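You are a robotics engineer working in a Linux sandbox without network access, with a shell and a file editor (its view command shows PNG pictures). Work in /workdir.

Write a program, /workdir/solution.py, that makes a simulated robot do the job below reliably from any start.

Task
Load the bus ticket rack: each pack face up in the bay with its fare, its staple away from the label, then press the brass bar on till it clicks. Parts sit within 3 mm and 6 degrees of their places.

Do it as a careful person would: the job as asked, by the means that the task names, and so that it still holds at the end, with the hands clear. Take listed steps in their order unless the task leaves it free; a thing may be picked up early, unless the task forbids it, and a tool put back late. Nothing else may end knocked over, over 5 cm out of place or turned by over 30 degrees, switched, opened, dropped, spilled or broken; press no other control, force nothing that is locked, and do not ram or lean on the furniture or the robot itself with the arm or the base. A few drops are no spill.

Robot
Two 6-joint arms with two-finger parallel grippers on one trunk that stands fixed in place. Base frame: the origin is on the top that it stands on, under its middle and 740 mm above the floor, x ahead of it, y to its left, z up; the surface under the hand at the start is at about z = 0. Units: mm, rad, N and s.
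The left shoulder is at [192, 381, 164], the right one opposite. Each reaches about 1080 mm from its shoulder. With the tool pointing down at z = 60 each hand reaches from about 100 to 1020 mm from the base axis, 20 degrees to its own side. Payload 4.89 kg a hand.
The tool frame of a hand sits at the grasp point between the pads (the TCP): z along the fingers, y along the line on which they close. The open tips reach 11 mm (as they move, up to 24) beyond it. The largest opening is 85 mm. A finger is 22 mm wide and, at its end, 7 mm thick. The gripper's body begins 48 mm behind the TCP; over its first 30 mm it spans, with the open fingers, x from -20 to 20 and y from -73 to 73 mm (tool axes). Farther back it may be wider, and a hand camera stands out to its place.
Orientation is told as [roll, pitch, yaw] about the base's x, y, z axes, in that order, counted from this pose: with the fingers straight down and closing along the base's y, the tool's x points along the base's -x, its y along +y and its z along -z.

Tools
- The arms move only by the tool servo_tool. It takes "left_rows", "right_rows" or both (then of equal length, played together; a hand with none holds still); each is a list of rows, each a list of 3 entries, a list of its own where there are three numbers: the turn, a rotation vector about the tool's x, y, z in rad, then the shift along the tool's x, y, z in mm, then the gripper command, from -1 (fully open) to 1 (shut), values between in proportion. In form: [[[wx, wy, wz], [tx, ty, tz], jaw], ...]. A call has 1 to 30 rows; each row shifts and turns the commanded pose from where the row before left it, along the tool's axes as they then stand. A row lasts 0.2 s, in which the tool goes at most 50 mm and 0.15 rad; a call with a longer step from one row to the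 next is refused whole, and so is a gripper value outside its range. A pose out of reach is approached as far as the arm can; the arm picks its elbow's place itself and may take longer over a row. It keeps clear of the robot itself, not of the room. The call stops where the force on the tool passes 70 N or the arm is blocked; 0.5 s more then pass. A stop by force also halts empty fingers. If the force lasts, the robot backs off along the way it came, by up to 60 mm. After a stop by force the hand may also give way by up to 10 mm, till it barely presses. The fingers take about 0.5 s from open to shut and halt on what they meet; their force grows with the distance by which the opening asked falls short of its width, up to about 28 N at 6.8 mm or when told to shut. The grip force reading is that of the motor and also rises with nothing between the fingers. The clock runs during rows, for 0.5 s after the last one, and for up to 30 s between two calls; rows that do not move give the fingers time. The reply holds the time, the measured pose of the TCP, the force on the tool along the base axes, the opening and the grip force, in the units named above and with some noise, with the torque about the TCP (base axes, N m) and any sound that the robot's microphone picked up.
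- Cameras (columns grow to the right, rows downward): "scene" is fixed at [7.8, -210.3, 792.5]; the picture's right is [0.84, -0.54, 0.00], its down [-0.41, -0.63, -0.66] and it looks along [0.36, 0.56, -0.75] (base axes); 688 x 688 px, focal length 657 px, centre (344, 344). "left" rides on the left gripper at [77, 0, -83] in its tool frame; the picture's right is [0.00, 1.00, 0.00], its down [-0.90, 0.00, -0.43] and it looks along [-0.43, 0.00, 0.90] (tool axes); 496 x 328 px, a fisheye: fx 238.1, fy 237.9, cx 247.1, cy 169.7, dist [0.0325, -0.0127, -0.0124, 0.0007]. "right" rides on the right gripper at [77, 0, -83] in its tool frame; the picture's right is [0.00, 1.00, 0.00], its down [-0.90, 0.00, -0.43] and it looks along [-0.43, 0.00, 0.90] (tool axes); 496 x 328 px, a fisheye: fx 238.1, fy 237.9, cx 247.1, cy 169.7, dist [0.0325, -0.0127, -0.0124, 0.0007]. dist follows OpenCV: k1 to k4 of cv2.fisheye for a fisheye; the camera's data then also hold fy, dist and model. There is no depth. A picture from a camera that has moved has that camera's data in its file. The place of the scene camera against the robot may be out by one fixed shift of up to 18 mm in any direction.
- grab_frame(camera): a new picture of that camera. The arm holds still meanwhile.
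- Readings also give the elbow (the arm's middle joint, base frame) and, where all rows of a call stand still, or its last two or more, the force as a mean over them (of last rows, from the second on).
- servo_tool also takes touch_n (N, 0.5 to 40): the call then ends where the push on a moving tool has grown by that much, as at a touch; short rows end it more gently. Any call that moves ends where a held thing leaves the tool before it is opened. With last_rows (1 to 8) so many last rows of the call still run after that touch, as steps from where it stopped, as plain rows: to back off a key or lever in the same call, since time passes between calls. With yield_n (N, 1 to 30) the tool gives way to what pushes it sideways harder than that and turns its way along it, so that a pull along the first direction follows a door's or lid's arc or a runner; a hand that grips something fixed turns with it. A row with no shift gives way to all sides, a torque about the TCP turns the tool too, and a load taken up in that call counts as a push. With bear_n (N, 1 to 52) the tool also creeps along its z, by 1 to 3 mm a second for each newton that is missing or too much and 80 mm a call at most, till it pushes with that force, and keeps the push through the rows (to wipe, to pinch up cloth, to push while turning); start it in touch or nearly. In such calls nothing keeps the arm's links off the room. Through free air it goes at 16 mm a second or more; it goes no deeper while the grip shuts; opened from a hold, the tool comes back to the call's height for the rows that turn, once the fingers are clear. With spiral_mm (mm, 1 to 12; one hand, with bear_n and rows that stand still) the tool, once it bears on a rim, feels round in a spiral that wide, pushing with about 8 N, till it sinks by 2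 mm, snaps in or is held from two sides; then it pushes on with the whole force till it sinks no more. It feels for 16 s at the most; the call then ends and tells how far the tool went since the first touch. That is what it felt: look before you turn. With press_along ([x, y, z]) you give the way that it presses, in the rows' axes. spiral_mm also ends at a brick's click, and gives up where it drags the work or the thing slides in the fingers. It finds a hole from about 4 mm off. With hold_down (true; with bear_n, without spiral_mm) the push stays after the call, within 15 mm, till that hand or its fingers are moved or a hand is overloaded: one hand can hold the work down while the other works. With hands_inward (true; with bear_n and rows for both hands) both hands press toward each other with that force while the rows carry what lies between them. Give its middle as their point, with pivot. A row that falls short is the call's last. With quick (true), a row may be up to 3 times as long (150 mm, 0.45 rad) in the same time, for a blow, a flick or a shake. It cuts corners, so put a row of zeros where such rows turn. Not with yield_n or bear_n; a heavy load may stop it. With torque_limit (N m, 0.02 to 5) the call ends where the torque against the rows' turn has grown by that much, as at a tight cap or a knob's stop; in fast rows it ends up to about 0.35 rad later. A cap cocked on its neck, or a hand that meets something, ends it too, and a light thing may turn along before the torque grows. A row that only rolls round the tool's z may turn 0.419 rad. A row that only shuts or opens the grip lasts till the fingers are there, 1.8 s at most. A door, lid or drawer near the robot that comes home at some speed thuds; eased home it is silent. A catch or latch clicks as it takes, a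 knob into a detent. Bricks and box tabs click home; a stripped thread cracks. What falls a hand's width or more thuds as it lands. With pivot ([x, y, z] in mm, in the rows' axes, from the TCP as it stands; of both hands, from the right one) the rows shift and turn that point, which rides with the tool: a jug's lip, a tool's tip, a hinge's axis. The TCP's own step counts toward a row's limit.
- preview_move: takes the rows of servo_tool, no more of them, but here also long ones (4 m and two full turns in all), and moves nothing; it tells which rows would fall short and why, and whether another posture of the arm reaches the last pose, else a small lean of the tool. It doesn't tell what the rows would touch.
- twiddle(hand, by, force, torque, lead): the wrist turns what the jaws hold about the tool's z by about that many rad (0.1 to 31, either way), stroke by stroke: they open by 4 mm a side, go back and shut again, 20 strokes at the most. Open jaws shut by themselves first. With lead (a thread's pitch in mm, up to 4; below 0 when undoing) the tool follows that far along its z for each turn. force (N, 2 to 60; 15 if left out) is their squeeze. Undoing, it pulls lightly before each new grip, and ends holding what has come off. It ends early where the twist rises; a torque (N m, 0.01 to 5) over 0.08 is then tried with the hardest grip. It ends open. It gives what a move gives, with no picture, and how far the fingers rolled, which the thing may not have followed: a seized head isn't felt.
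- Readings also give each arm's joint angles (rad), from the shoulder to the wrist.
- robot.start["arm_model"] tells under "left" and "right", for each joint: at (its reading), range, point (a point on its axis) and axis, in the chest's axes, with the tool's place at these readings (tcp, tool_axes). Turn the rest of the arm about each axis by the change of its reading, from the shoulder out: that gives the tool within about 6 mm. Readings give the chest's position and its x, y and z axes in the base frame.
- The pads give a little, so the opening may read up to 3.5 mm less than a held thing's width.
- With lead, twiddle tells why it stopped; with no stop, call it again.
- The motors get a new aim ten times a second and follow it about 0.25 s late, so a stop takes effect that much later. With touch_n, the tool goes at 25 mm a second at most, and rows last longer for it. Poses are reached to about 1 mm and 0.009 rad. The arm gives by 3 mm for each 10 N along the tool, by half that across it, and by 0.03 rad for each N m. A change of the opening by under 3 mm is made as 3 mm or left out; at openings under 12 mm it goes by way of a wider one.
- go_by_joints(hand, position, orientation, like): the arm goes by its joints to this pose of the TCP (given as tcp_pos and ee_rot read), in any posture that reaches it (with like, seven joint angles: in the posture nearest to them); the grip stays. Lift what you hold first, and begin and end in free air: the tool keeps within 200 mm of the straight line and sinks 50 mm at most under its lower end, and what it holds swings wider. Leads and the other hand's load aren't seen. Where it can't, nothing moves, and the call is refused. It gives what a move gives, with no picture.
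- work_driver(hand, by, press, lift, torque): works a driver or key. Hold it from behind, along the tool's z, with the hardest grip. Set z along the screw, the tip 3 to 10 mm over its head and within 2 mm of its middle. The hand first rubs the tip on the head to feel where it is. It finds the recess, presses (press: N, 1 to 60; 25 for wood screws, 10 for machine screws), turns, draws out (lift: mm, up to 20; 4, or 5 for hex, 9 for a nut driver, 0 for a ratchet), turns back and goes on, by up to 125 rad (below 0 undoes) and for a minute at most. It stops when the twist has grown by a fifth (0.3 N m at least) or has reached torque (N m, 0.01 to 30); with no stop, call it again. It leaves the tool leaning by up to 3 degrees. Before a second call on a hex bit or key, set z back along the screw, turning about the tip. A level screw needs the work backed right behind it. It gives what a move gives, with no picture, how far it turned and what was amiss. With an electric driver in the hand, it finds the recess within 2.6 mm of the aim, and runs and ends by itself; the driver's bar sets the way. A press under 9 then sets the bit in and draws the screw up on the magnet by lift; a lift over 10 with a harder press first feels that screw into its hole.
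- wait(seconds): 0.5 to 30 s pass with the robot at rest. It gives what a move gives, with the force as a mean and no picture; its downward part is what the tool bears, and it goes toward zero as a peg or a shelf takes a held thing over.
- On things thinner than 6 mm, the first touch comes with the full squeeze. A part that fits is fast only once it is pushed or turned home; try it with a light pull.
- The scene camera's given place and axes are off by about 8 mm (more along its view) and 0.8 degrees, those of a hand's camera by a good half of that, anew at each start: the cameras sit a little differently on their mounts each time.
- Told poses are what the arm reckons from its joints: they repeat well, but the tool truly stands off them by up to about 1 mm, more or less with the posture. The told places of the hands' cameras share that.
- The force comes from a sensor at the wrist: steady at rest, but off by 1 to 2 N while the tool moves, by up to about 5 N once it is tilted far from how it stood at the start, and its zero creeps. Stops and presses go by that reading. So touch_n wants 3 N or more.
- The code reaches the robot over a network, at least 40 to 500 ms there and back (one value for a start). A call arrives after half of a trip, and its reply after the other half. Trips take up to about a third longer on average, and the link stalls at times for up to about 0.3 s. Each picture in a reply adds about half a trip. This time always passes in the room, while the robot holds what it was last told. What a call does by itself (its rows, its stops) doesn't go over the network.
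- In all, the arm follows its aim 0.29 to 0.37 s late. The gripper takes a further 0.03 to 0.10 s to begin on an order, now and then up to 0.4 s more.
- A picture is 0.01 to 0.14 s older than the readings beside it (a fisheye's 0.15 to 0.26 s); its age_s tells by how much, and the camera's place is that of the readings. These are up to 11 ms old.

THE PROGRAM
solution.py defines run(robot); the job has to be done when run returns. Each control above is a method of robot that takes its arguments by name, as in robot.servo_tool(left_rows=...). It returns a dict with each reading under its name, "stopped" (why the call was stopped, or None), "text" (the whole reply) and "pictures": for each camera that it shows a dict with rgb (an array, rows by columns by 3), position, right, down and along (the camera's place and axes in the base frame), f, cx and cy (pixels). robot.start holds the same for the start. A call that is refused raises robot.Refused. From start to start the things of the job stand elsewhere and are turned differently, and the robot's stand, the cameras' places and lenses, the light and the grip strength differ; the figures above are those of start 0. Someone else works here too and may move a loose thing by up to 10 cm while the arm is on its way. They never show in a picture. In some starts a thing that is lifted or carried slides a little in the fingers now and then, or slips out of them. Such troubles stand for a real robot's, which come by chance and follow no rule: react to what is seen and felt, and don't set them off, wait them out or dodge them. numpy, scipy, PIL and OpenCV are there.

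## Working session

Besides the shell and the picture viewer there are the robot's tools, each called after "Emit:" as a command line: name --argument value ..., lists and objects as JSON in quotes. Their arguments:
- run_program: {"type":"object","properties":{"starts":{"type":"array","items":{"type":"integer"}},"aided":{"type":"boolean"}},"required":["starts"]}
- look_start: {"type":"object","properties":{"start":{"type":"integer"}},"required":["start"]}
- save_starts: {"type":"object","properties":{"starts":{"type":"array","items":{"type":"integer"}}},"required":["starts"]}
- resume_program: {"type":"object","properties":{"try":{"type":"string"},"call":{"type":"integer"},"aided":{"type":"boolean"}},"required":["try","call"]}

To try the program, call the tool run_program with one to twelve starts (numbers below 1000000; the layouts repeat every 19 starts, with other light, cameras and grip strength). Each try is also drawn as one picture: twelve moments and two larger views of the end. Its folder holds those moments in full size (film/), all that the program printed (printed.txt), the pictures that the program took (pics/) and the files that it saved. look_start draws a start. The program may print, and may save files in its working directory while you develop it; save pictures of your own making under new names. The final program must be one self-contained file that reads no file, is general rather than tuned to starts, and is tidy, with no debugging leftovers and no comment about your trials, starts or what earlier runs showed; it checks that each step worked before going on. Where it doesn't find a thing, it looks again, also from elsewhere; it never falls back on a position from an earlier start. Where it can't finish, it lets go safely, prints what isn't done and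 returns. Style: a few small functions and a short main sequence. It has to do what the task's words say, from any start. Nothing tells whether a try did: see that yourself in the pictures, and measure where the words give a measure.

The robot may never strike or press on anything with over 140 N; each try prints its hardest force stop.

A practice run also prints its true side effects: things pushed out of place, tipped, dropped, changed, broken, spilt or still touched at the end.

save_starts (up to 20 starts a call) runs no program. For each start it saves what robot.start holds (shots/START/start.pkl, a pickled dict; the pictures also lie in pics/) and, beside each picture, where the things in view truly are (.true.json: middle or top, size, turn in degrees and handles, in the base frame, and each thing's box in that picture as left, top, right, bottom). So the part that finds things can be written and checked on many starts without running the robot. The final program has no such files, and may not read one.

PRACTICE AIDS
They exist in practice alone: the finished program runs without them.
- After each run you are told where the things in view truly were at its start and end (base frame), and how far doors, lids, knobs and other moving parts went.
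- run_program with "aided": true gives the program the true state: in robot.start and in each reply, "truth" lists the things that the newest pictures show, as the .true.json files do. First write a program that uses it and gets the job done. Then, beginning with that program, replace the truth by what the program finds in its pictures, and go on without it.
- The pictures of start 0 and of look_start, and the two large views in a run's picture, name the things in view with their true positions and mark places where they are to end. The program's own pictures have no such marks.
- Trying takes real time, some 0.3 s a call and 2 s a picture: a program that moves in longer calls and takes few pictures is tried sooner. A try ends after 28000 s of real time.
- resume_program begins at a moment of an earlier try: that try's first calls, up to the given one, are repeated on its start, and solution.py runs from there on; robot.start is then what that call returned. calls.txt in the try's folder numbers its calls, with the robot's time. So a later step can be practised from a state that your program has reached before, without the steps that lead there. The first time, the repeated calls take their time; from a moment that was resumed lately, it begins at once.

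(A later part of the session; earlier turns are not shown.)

```bash
cd /workdir; ls runs/003_start0 runs/003_start0/pics | head -40; sed "s/'truth'.*//" runs/003_start0/printed.txt | cut -c1-420 | tail -n +2; head -8 runs/003_start0/calls.txt | cut -c1-200
```

```text
runs/003_start0:
calls.txt
film
film.png
out.pkl
pics
printed.txt
solution.py

runs/003_start0/pics:
000_left.json
000_left.png
000_right.json
000_right.png
000_scene.json
000_scene.png
002_right.json
002_right.png
004_right.json
004_right.png
007_right.json
007_right.png
009_right.json
009_right.png
011_right.json
011_right.png
014_right.json
014_right.png
017_right.json
017_right.png
019_right.json
019_right.png
022_right.json
022_right.png
024_right.json
024_right.png
026_right.json
026_right.png
029_right.json
029_right.png
go [380, 100, 200] 0 -> [379.6, 99.8, 199.8] [-0.002, -0.002, 0.0] None [] 1.8
time: 1.8
left_tcp_pos: [303.7, 776.3, 243.7]
left_ee_rot: [0.0, 0.0, 0.0]
left_wrist_force: [-0.1, 0.0, 0.0]
left_moment: [0.0, -0.02, 0.01]
left_gripper_width: 85.2
left_grasp_force: 0.0
left_joint angles: [-1.286, -0.164, 0.0, 1.986, 1.822, 1.571, -1.286]
left_elbow: [46.9, 352.1, 583.1]
right_tcp_pos: [379.6, 99.8, 199.8]
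right_ee_rot: [-0.002, -0.002, 0.0]
right_wrist_force: [0.1, 0.0, 0.0]
right_moment: [0.01, 0.01, 0.02]
right_gripper_width: 85.2
right_grasp_force: 0.1
right_joint angles: [0.799, 0.298, 0.0, 1.606, 1.904, 1.573, 0.799]
right_elbow: [142.0, -324.9, 569.9]
right joints allow a turn about the tool's z of: [2.269, -3.84]
chest position: [-0.0, -0.0, 164.0]
chest axes: [[1.0, 0.0, 0.0], [0.0, 1.0, 0.0], [0.0, 0.0, 1.0]]
dict_keys(['stopped', 'text', 'time', 'left_tcp_pos', 'left_ee_rot', 'left_wrist_force', 'left_moment', 'left_gripper_width', 'left_grasp_force', 'left_joint angles', 'left_elbow', 'right_tcp_pos', 'right_ee_rot', 'right_wrist_force', 'right_moment', 'right_gripper_width', 'right_grasp_force', 'right_joint angles', 'right_elbow', "right joints allow a turn about the tool's z of", 'chest position', 'chest axes', 
taken
dict_keys(['stopped', 'text', 'taken', 
go [400, 225, 120] 0 -> [400.0, 225.1, 120.1] [-0.004, 0.002, 0.0] None [] 3.9
go [400, 225, 70] 0 -> [399.8, 225.6, 69.5] [0.003, -0.002, 0.0] None [] 5.7
go [400, 100, 60] 0 -> [399.7, 99.6, 60.1] [0.005, 0.002, 0.0] None [] 7.8
go [400, 340, 60] 0 -> [400.1, 339.5, 59.5] [-0.001, 0.002, 0.0] None [] 10.5
go [370, 225, 100] 90 -> [370.1, 225.3, 100.4] [-0.005, 0.0, 1.569] None [] 14.2
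go [370, 225, 100] 170 -> [370.1, 225.6, 100.6] [0.002, 0.0, 2.969] None [] 17.5
go [370, 225, 100] 45 -> [370.1, 225.5, 100.3] [0.0, 0.001, 0.785] None [] 22.0
go [470, 239, 100] 0 -> [470.2, 239.4, 101.1] [0.004, 0.002, -0.002] None [] 24.7
go [470, 239, 50] 0 -> [469.5, 238.7, 49.6] [0.002, 0.003, 0.0] None [] 26.4
go [400, 200, 100] 0 -> [400.1, 199.9, 99.7] [0.0, -0.007, 0.0] None [] 28.3
go [240, 130, 80] 0 -> [240.6, 129.3, 81.5] [0.0, 0.002, 0.0] None [] 30.6
go [240, 130, 40] 0 -> [239.5, 129.9, 39.6] [-0.003, 0.005, 0.0] None [] 32.3
go [250, 200, 40] 0 -> [249.7, 199.6, 39.3] [0.0, 0.0, 0.0] None [] 34.0
-0.5 63.9
0 42.0
0.25 32.0
0.5 21.2
1 0.0
go [250, 200, 100] 0 -> [249.9, 200.2, 99.7] [-0.005, -0.002, 0.0] None [] 46.2
[96, 313, 12] {'stopped': None, 'text': 'right hand would fall short: row 2, 3, 4, 5, 6 (row 2: the arm would meet the other arm; short by 20.0 mm and 0.0 rad; no clear posture reaches the last pose from here)', 'right hand would fall short': 'row 2, 3, 4, 5, 6 (row 2: the arm would meet the other arm; short by 20.0 mm and 0.0 rad; no clear posture reaches the last pose from here)', 
[133, 3, 12] {'stopped': None, 'text': 'every row is in reach', 'every row is in reach': '', 
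[60, 0, 100] {'stopped': None, 'text': "right hand would fall short: row 7 (row 7: the arm would meet the robot's body; short by 37.0 mm and 0.0 rad; no clear posture reaches the last pose from here; it does with the tool turned by [0.0, 0.262, 0.0] rad about the base axes)", 'right hand would fall short': "row 7 (row 7: the arm would meet the robot's body; short by 37.0 mm and 0.0 rad; no clear posture reaches the l
[260, 458, 12] {'stopped': None, 'text': 'right hand would fall short: row 2, 3, 4, 5, 6, 7 (row 2: the arm would meet the other arm; short by 38.0 mm and 0.0 rad; no clear posture reaches the last pose from here)', 'right hand would fall short': 'row 2, 3, 4, 5, 6, 7 (row 2: the arm would meet the other arm; short by 38.0 mm and 0.0 rad; no clear posture reaches the last pose from here)', 
[299, 518, 12] {'stopped': None, 'text': 'right hand would fall short: row 2, 3, 4, 5, 6, 7, 8, 9 (row 2: the arm would meet the other arm; short by 31.0 mm and 0.0 rad; no clear posture reaches the last pose from here)', 'right hand would fall short': 'row 2, 3, 4, 5, 6, 7, 8, 9 (row 2: the arm would meet the other arm; short by 31.0 mm and 0.0 rad; no clear posture reaches the last pose from here)', 
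1 1.8 s servo_tool
2 2.1 s grab_frame
3 3.9 s servo_tool
4 4.2 s grab_frame
5 5.7 s servo_tool
6 5.9 s grab_frame
7 7.8 s servo_tool
8 8.0 s grab_frame
```

```bash
cd /workdir; python3 -c "
import pickle,numpy as np
from PIL import Image
o=pickle.load(open('runs/003_start0/out.pkl','rb'))
print({k:v for k,v in o[0][1].items() if k not in('truth','pictures')})
a=[r['pictures']['right']['rgb'] for t,r in o]
print([t for t,r in o], [r['pictures']['right']['age_s'] for t,r in o])
Image.fromarray(np.vstack([np.hstack(a[i:i+3]) for i in (1,4,7,10)])).save('v/a.png')
Image.fromarray(np.vstack([np.hstack(a[i:i+3]) for i in (13,16)])).save('v/b.png')
"
```

```text
{'stopped': None, 'text': 'taken', 'taken': ''}
['a', '([400, 225, 120], 0)', '([400, 225, 70], 0)', '([400, 100, 60], 0)', '([400, 340, 60], 0)', '([370, 225, 100], 90)', '([370, 225, 100], 170)', '([370, 225, 100], 45)', '([470, 239, 100], 0)', '([470, 239, 50], 0)', '([400, 200, 100], 0)', '([240, 130, 80], 0)', '([240, 130, 40], 0)', '([250, 200, 40], 0)', 'jaw-0.5', 'jaw0', 'jaw0.25', 'jaw0.5', 'jaw1'] [0.187, 0.191, 0.187, 0.191, 0.184, 0.184, 0.175, 0.196, 0.199, 0.194, 0.189, 0.193, 0.198, 0.203, 0.174, 0.202, 0.196, 0.201, 0.195]
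```

View /workdir/v/a.png

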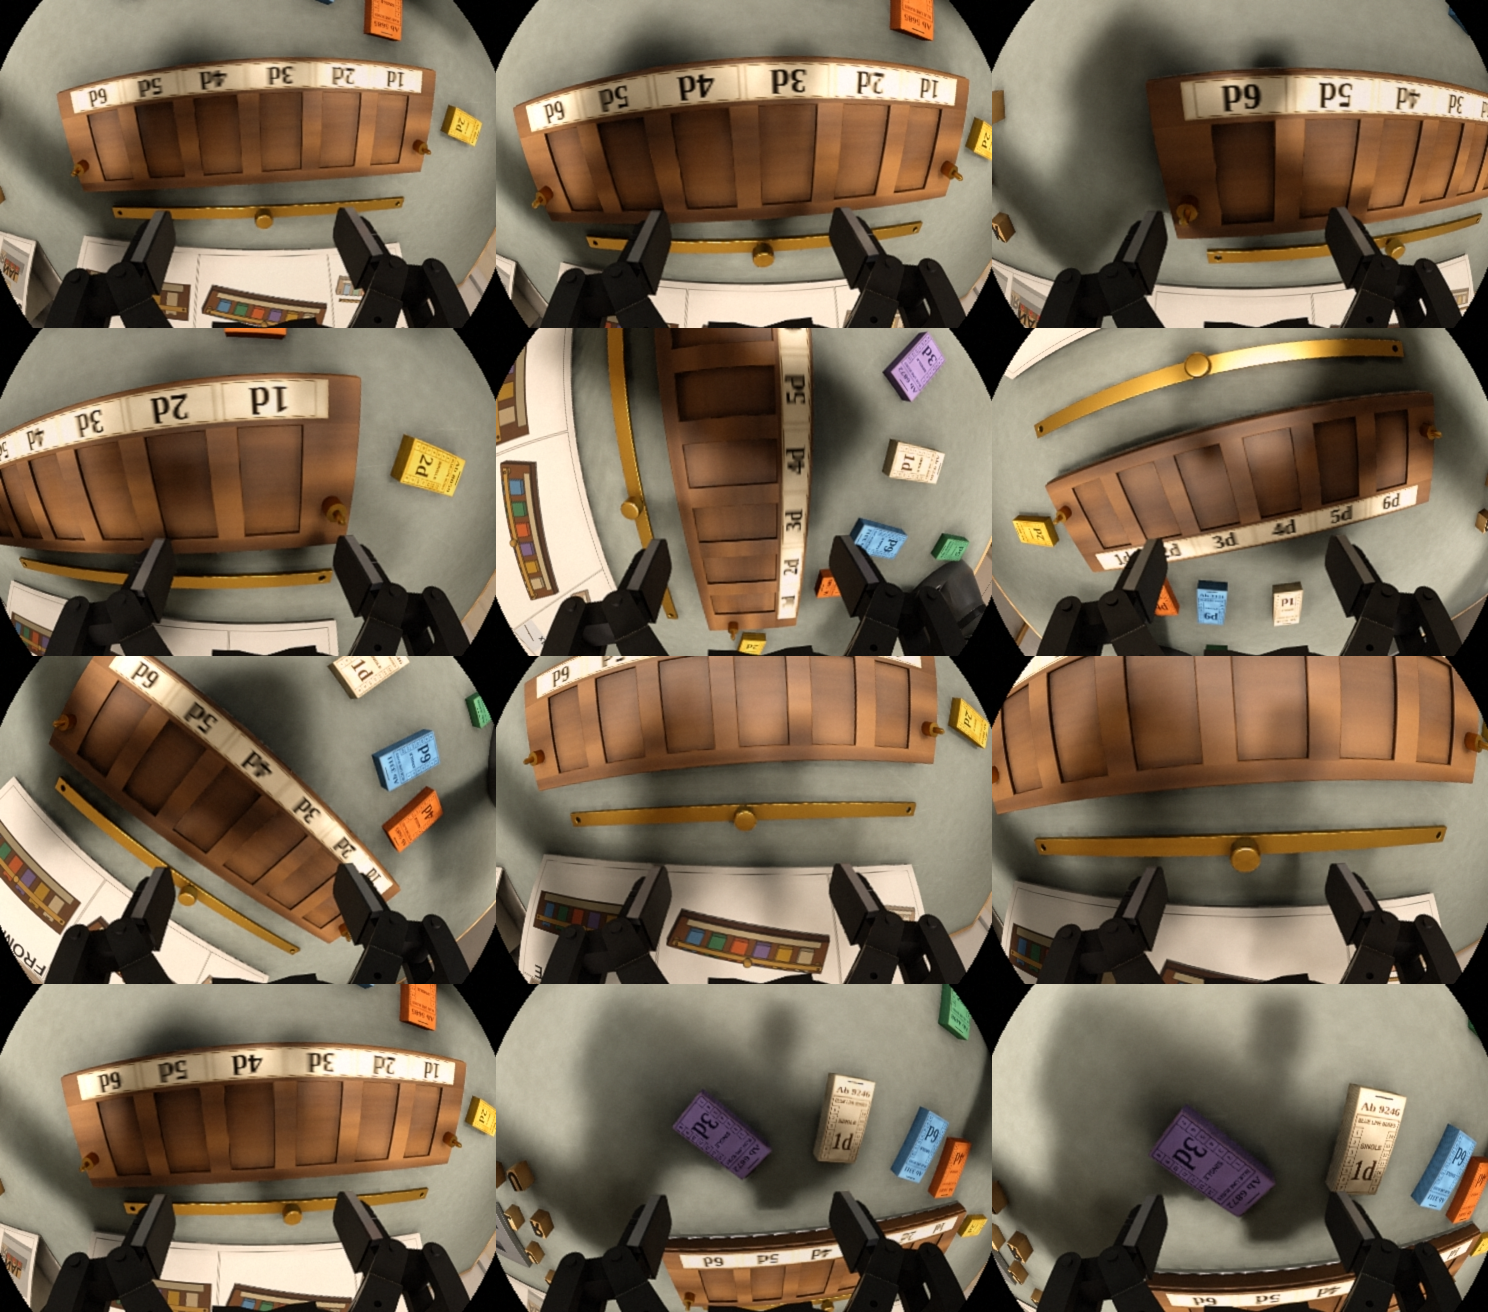

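View /workdir/v/b.png

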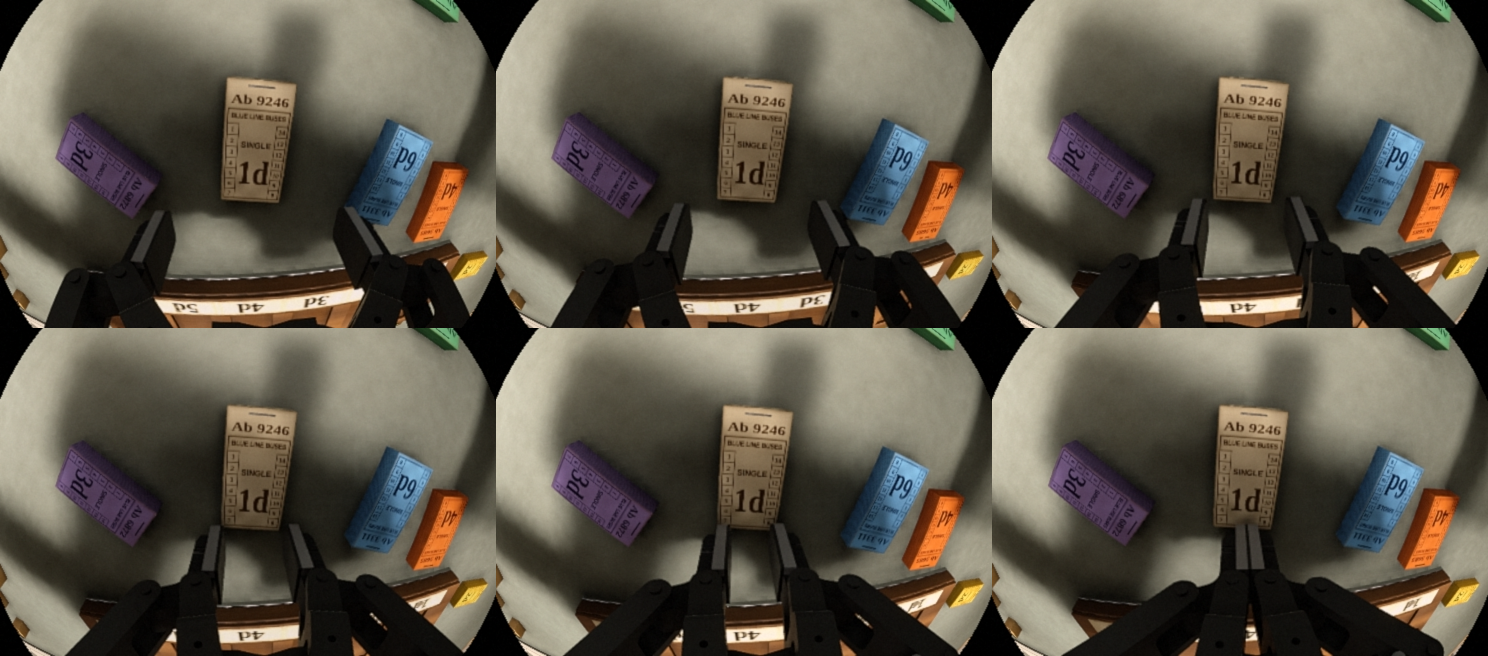

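```bash
cd /workdir; cat > lib.py <<'E'
import numpy as np, cv2, pickle, json
from scipy.spatial.transform import Rotation as Rot
from PIL import Image
R0=np.diag([-1.,1,-1])
def campose(p,fix=np.zeros(6)):
    R=np.array([p['right'],p['down'],p['along']],float).T
    u,_,vt=np.linalg.svd(R); R=u@vt
    return np.array(p['position'],float)+R@fix[:3], R@Rot.from_rotvec(fix[3:]).as_matrix()
def proj(p,X,fix=np.zeros(6)):
    c,R=campose(p,fix); q=(np.asarray(X,float)-c)@R
    if 'dist' not in p:
        return q[...,:2]/q[...,2:]*p['f']+[p['cx'],p['cy']]
    r=np.hypot(q[...,0],q[...,1])+1e-9; t=np.arctan2(r,q[...,2]); k=p['dist']; t2=t*t
    d=t*(1+t2*(k[0]+t2*(k[1]+t2*(k[2]+t2*k[3]))))/r
    return np.stack([q[...,0]*d*p['f']+p['cx'],q[...,1]*d*p['fy']+p['cy']],-1)
def rect(p,c,yaw,z,hx,hy,res=0.5,fix=np.zeros(6)):
    u,v=np.meshgrid(np.arange(-hx,hx+1e-6,res),np.arange(hy,-hy-1e-6,-res))
    cs,sn=np.cos(yaw),np.sin(yaw)
    X=np.stack([c[0]+cs*u-sn*v,c[1]+sn*u+cs*v,u*0+z],-1)
    m=proj(p,X,fix).astype(np.float32)
    return cv2.remap(p['rgb'],m[...,0],m[...,1],cv2.INTER_CUBIC)
def save(a,n='a'): Image.fromarray(np.ascontiguousarray(a).astype(np.uint8)).save(f'/workdir/v/{n}.png')
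E
python3 -c "
from lib import *
o=pickle.load(open('runs/003_start0/out.pkl','rb'))
P=[r['pictures']['right'] for t,r in o]
for p in P[:8]: print(p['position'],p['right'],p['along'])
def grid(im,hx,hy,res):
    im=im.copy()
    for x in range(-180,181,20):
        cv2.putText(im,str(x),(int((x+hx)/res)-10,10),0,0.35,(255,255,0)); cv2.line(im,(int((x+hx)/res),12),(int((x+hx)/res),20),(255,255,0))
    for y in range(-60,61,10):
        cv2.putText(im,str(y),(0,int((hy-y)/res)+3),0,0.35,(255,255,0)); cv2.line(im,(24,int((hy-y)/res)),(32,int((hy-y)/res)),(255,255,0))
    return im
save(np.vstack([grid(rect(P[i],(373,225),np.radians(-87),24,190,62,0.3),190,62,0.3) for i in (1,2,6)]))
"
```

```text
[303.2  99.8 282.6] [5.0e-04 1.0e+00 1.4e-03] [ 0.4299  0.001  -0.9029]
[323.8 225.5 203.2] [2.e-04 1.e+00 6.e-04] [ 4.292e-01  5.000e-04 -9.032e-01]
[323.3 225.3 152.6] [1.0e-04 1.0e+00 6.4e-03] [ 0.4319  0.0057 -0.9019]
[323.5  99.5 143.9] [0.     1.     0.0041] [ 0.4282  0.0037 -0.9037]
[323.8 339.6 142.9] [-3.0e-04  1.0e+00  2.6e-03] [ 0.4279  0.0024 -0.9038]
[369.7 149.  183.6] [-1.      0.0035 -0.0041] [ 0.0052  0.4313 -0.9023]
[446.  212.7 183.7] [-0.1737 -0.9848  0.0013] [-0.4255  0.0739 -0.902 ]
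[316.1 171.4 183.3] [-0.7075  0.7067  0.002 ] [ 0.3035  0.3064 -0.9023]
```

View /workdir/v/a.png

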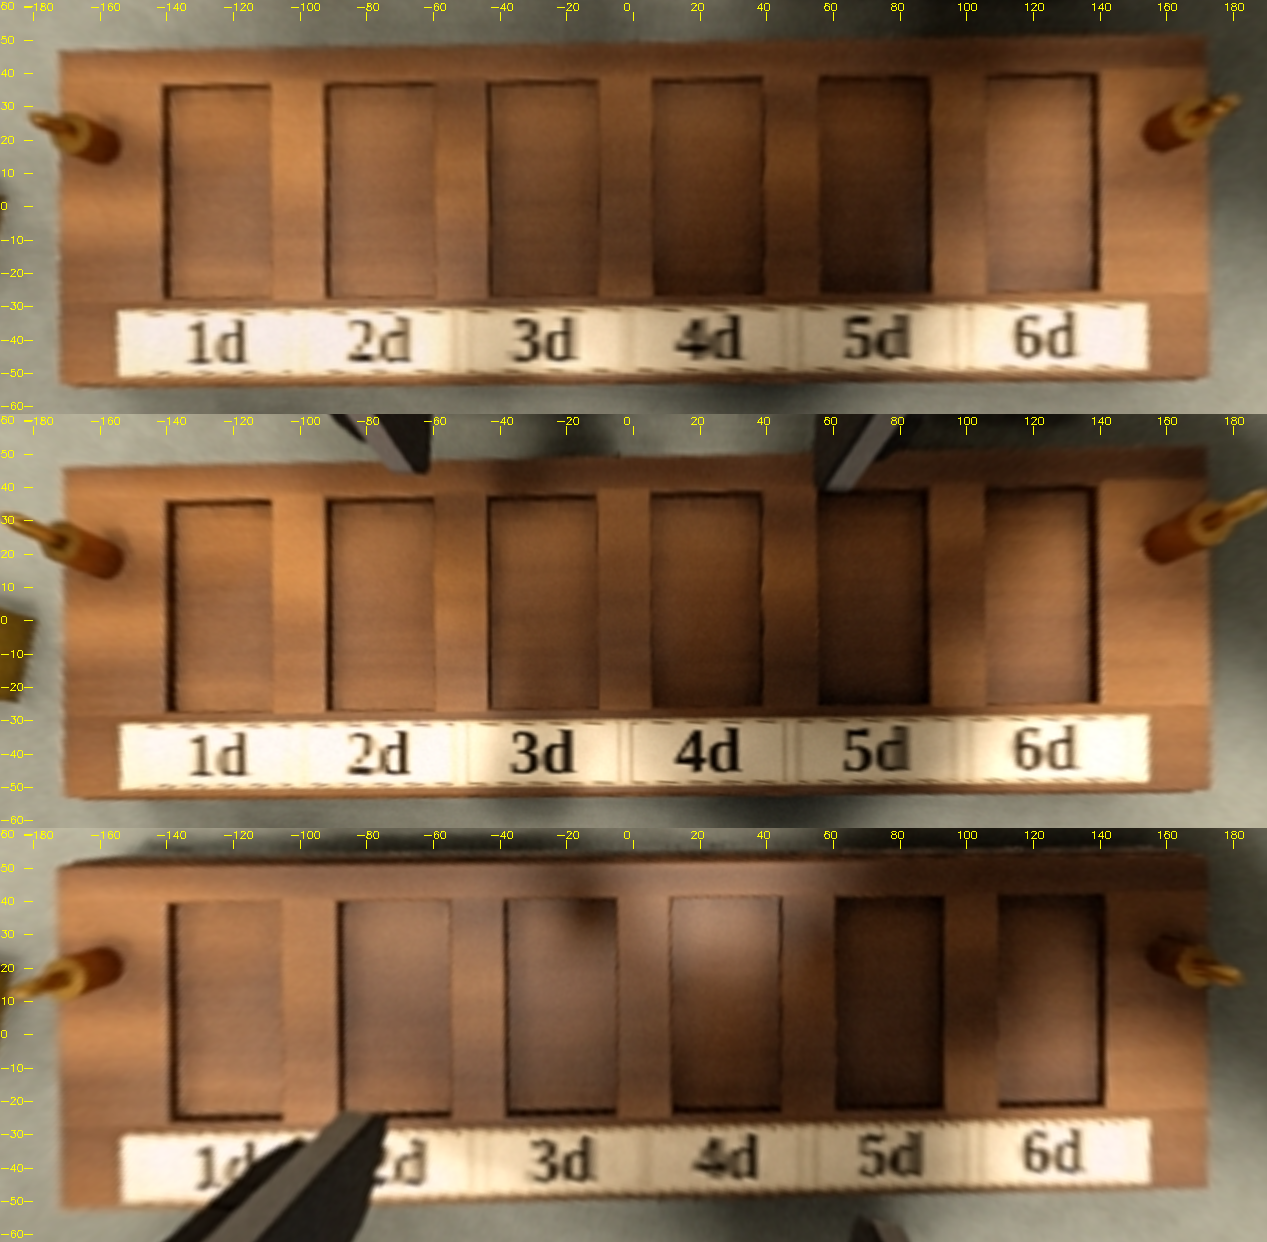

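```bash
cd /workdir; cat > mot.py <<'E'
import numpy as np, pickle, time
from scipy.spatial.transform import Rotation as Rot
R0=np.diag([-1.,1,-1])
def down(yaw): return Rot.from_euler('z',yaw,degrees=True).as_matrix()@R0
class A:
    def __init__(s,robot,side):
        s.r=robot; s.side=side; s.last=robot.start; s.jaw=-1
    def pose(s):
        return np.array(s.last[s.side+'_tcp_pos']), Rot.from_euler('xyz',s.last[s.side+'_ee_rot']).as_matrix()@R0
    def rows(s,p,R,step=40,frm=None,astep=0.14):
        p0,Ra=frm or s.pose()
        w=Rot.from_matrix(Ra.T@R).as_rotvec()
        n=int(max(1,np.ceil(np.linalg.norm(p-p0)/step),np.ceil(np.linalg.norm(w)/astep)))
        rows=[]
        for i in range(n):
            Ri=Ra@Rot.from_rotvec(w*i/n).as_matrix()
            rows.append([list(w/n),list(Ri.T@(p-p0)/n),s.jaw])
        return rows
    def show(s,t=''):
        L=s.last;d=s.side
        print(t,'->',L[d+'_tcp_pos'],L[d+'_ee_rot'],L[d+'_wrist_force'],L[d+'_gripper_width'],L['stopped'],L['time'],[l for l in L['text'].split('\n') if not l.startswith(('left','right','chest','time'))])
    def go(s,p,yaw=0,still=2,step=40,q=False,**k):
        rows=s.rows(np.array(p,float),down(yaw),step)+[[[0,0,0],[0,0,0],s.jaw]]*still
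        s.last=s.r.servo_tool(**{s.side+'_rows':rows},**k)
        if not q: s.show('go %s %s'%(np.round(p,1),yaw))
        return s.last
    def wait(s,t=0.5):
        s.last=s.r.wait(seconds=t); s.show('  wait')
    def grip(s,w):
        s.jaw=float(np.clip(1-w/42.5,-1,1)); s.last=s.r.servo_tool(**{s.side+'_rows':[[[0,0,0],[0,0,0],s.jaw]]*3})
E
cp mot.py solution.py; cat >> solution.py <<'E'
def run(robot):
    out=[]
    a=A(robot,'right'); l=A(robot,'left')
    def snap(tag,c='right'):
        r=robot.grab_frame(camera=c); out.append((tag,r['pictures'][c],{k:v for k,v in a.last.items() if k!='truth'})); return r
    base=np.array([60,420,0.])
    j1=l.last['left_joint angles'][0]
    p,R=l.pose(); rows=[]; cur=(p,R)
    for ang in np.linspace(0,j1+2.75,20)[1:]:
        Z=Rot.from_euler('z',ang).as_matrix(); nx=(base+Z@(p-base),Z@R); rows+=l.rows(*nx,frm=cur); cur=nx
    l.last=robot.servo_tool(left_rows=rows[:30]); l.show('park'); print(l.last['left_joint angles'],len(rows))
    snap('park','left'); snap('park','scene')
    T={t['name']:t for t in robot.start['truth']}
    c=np.array(T['ticket rack']['centre']); ry=np.radians(T['ticket rack']['yaw'])
    def W(u,v,z): return np.array([c[0]+u*np.cos(ry)-v*np.sin(ry),c[1]+u*np.sin(ry)+v*np.cos(ry),z])
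    y0=np.degrees(ry)+90
    a.go([380,100,200]); a.wait(); a.wait(1); a.wait(2)
    for u,v,z,y in [(0,20,130,0),(0,20,80,0),(110,20,70,0),(-110,20,70,0),(-130,0,70,60),(-130,0,70,120),(-130,0,70,180),(0,0,90,180),(0,0,130,180),(130,0,70,180),(130,0,70,120),(130,0,70,60),(130,0,70,0),(130,0,70,-60),(0,0,100,-70),(0,0,100,0),(0,95,80,0),(0,95,55,0),(110,95,55,0),(-120,95,55,0)]:
        a.go(W(u,v,z),y+y0); a.wait(); snap((u,v,z,y))
    a.go(W(0,0,80),y0)
    for d in (0.3,0.6,1.0,0.7,0,-0.3,0):
        a.go(W(d,d,80),y0+d*0.3)
    def touch(p,zs):
        a.go([p[0],p[1],80],y0,q=True); a.go([p[0],p[1],zs],y0,q=True); a.go([p[0],p[1],zs-14],y0,still=0,step=1,touch_n=3); a.wait(); a.go([p[0],p[1],80],y0,q=True)
    for w,zs in ((85,19),(44,30),(32,30),(18,30),(0,30)):
        a.grip(w); print('table',w); touch([380,-20],zs)
    print('bay'); touch(W(25,7,0),52)
    print('rack top'); touch(W(160,-15,0),55)
    print('label'); touch(W(0,-39,0),55)
    b=T['keeper bar']['centre']
    print('knob'); touch(b,53)
    print('bar'); touch([b[0],b[1]-40],35)
    a.grip(44); a.go([250,200,80],0)
    for p in ([96,313],[169,349],[198,410],[204,427],[155,346],[170,364],[112,287],[249,441],[260,458],[276,437],[105,123],[133,3],[135,20]):
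        res=[]
        for yaw in (-90,-45,0,45,90,135,180):
            hi=np.array([p[0],p[1],80.]);lo=np.array([p[0],p[1],28.]); st=(np.array([250,200,80.]),down(yaw/2))
            rows=a.rows(*st,step=999,astep=9)+a.rows(st[0],down(yaw),step=999,frm=st,astep=9)+a.rows(hi,down(yaw),step=999,frm=(st[0],down(yaw)))+a.rows(lo,down(yaw),step=999,frm=(hi,down(yaw)))
            t=robot.preview_move(right_rows=rows)['text']
            res.append('ok' if 'every' in t else t[29:110])
        print(p,res)
    pickle.dump(out,open('out.pkl','wb'))
E
```

```text
(no output)
```

Emit:
run_program --starts '[0]' --aided true

```text
start 0: the program ran to its end; ended at 236 s after 223 calls; force stops 0; side effects: none; picture: runs/004_start0/film.png
truly, at the start (base frame, mm): ticket rack middle [373.0, 225.0, 23.0], turned -87.0 degrees; cream ticket pack middle [213.0, 200.0, 7.0], turned 85.0 degrees; yellow ticket pack middle [366.0, 474.0, 7.0], turned -10.0 degrees; purple ticket pack middle [225.0, 112.0, 7.0], turned -42.0 degrees; orange ticket pack middle [260.0, 342.0, 7.0], turned -92.0 degrees; green ticket pack middle [96.0, 313.0, 7.0], turned -102.0 degrees; blue ticket pack middle [234.0, 285.0, 7.0], turned -106.0 degrees; keeper bar middle [468.0, 239.0, 11.0], turned -89.0 degrees; leaflet middle [618.0, 213.0, 133.0], turned -93.0 degrees; letter k block middle [455.0, -175.0, 12.0], turned -95.0 degrees; letter r block middle [325.0, -112.0, 12.0], turned -101.0 degrees; letter j block middle [390.0, -175.0, 12.0], turned -93.0 degrees; letter l block middle [325.0, -175.0, 12.0], turned -96.0 degrees; letter u block middle [260.0, -112.0, 12.0], turned -83.0 degrees; letter u block middle [260.0, -175.0, 12.0], turned -101.0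 degrees; leaflet middle [639.0, -330.0, 133.0], turned -90.0 degrees
truly, at the end (base frame, mm): ticket rack middle [373.0, 225.0, 23.0], turned -87.0 degrees; cream ticket pack middle [213.0, 200.0, 7.0], turned 85.0 degrees; yellow ticket pack middle [366.0, 474.0, 7.0], turned -10.0 degrees; purple ticket pack middle [225.0, 112.0, 7.0], turned -42.0 degrees; orange ticket pack middle [260.0, 342.0, 7.0], turned -92.0 degrees; green ticket pack middle [96.0, 313.0, 7.0], turned -102.0 degrees; blue ticket pack middle [234.0, 285.0, 7.0], turned -106.0 degrees; keeper bar middle [468.0, 239.0, 11.0], turned -89.0 degrees; letter u block middle [260.0, -112.0, 12.0], turned -83.0 degrees; letter r block middle [325.0, -112.0, 12.0], turned -101.0 degrees; leaflet middle [618.0, 213.0, 133.0], turned -93.0 degrees; letter u block middle [260.0, -175.0, 12.0], turned -101.0 degrees; letter l block middle [325.0, -175.0, 12.0], turned -96.0 degrees; letter j block middle [390.0, -175.0, 12.0], turned -93.0 degrees; letter k block middle [455.0, -175.0, 12.0], turned -95.0 degrees
m and 0.0 rad; ', "row 4 (row 4: the arm would meet the robot's body; short by 36.0 mm and 0.0 rad; ", 'row 3, 4 (row 3: the arm would meet the other arm; short by 32.0 mm and 0.0 rad; ', "row 4 (row 4: the arm would meet the robot's body; short by 36.0 mm and 0.0 rad; ", "row 4 (row 4: the arm would meet the robot's body; short by 37.0 mm and 0.0 rad; "]
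[155, 346] ['row 3, 4 (row 3: the arm would meet the other arm; short by 15.0 mm and 0.0 rad; ', 'row 3, 4 (row 3: the arm would meet the other arm; short by 54.0 mm and 0.0 rad; ', 'row 3, 4 (row 3: the arm would meet the other arm; short by 16.0 mm and 0.0 rad; ', 'row 3, 4 (row 3: the arm would meet the other arm; short by 29.0 mm and 0.0 rad; ', "row 3, 4 (row 3: the arm would meet the robot's body; short by 15.0 mm and 0.0 ra", 'row 3, 4 (row 3: the arm would meet the other arm; short by 12.0 mm and 0.0 rad; ', 'row 3, 4 (row 3: the arm would meet the other arm; short by 7.0 mm and 0.0 rad; n']
[170, 364] ["row 3, 4 (row 3: the arm would meet the robot's body; short by 19.0 mm and 0.0 ra", 'row 3, 4 (row 3: the arm would meet the other arm; short by 58.0 mm and 0.0 rad; ', 'row 3, 4 (row 3: the arm would meet the other arm; short by 29.0 mm and 0.0 rad; ', 'row 3, 4 (row 3: the arm would meet the other arm; short by 30.0 mm and 0.0 rad; ', "row 3, 4 (row 3: the arm would meet the robot's body; short by 19.0 mm and 0.0 ra", 'row 3, 4 (row 3: the arm would meet the other arm; short by 14.0 mm and 0.0 rad; ', 'row 3, 4 (row 3: the arm would meet the other arm; short by 11.0 mm and 0.0 rad; ']
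[112, 287] ['row 3, 4 (row 3: the arm would meet the other arm; short by 23.0 mm and 0.0 rad; ', 'row 3, 4 (row 3: the arm would meet the other arm; short by 24.0 mm and 0.0 rad; ', 'row 4 (row 4: the arm would meet the other arm; short by 43.0 mm and 0.0 rad; no ', "row 4 (row 4: the arm would meet the robot's body; short by 25.0 mm and 0.0 rad; ", 'ok', 'ok', "row 4 (row 4: the arm would meet the robot's body; short by 28.0 mm and 0.0 rad; "]
[249, 441] ['ok', 'row 3, 4 (row 3: the arm would meet the other arm; short by 18.0 mm and 0.0 rad; ', 'ok', 'ok', 'ok', 'ok', 'ok']
[260, 458] ['ok', 'row 3, 4 (row 3: the arm would meet the other arm; short by 26.0 mm and 0.0 rad; ', 'ok', 'ok', 'ok', 'ok', 'ok']
[276, 437] ['ok', 'ok', 'ok', 'ok', 'ok', 'ok', 'ok']
[105, 123] ['ok', 'ok', 'ok', 'ok', 'ok', 'ok', 'ok']
[133, 3] ['ok', 'ok', 'ok', 'ok', 'ok', 'ok', 'ok']
[135, 20] ['ok', 'ok', 'ok', 'ok', 'ok', 'ok', 'ok']
```

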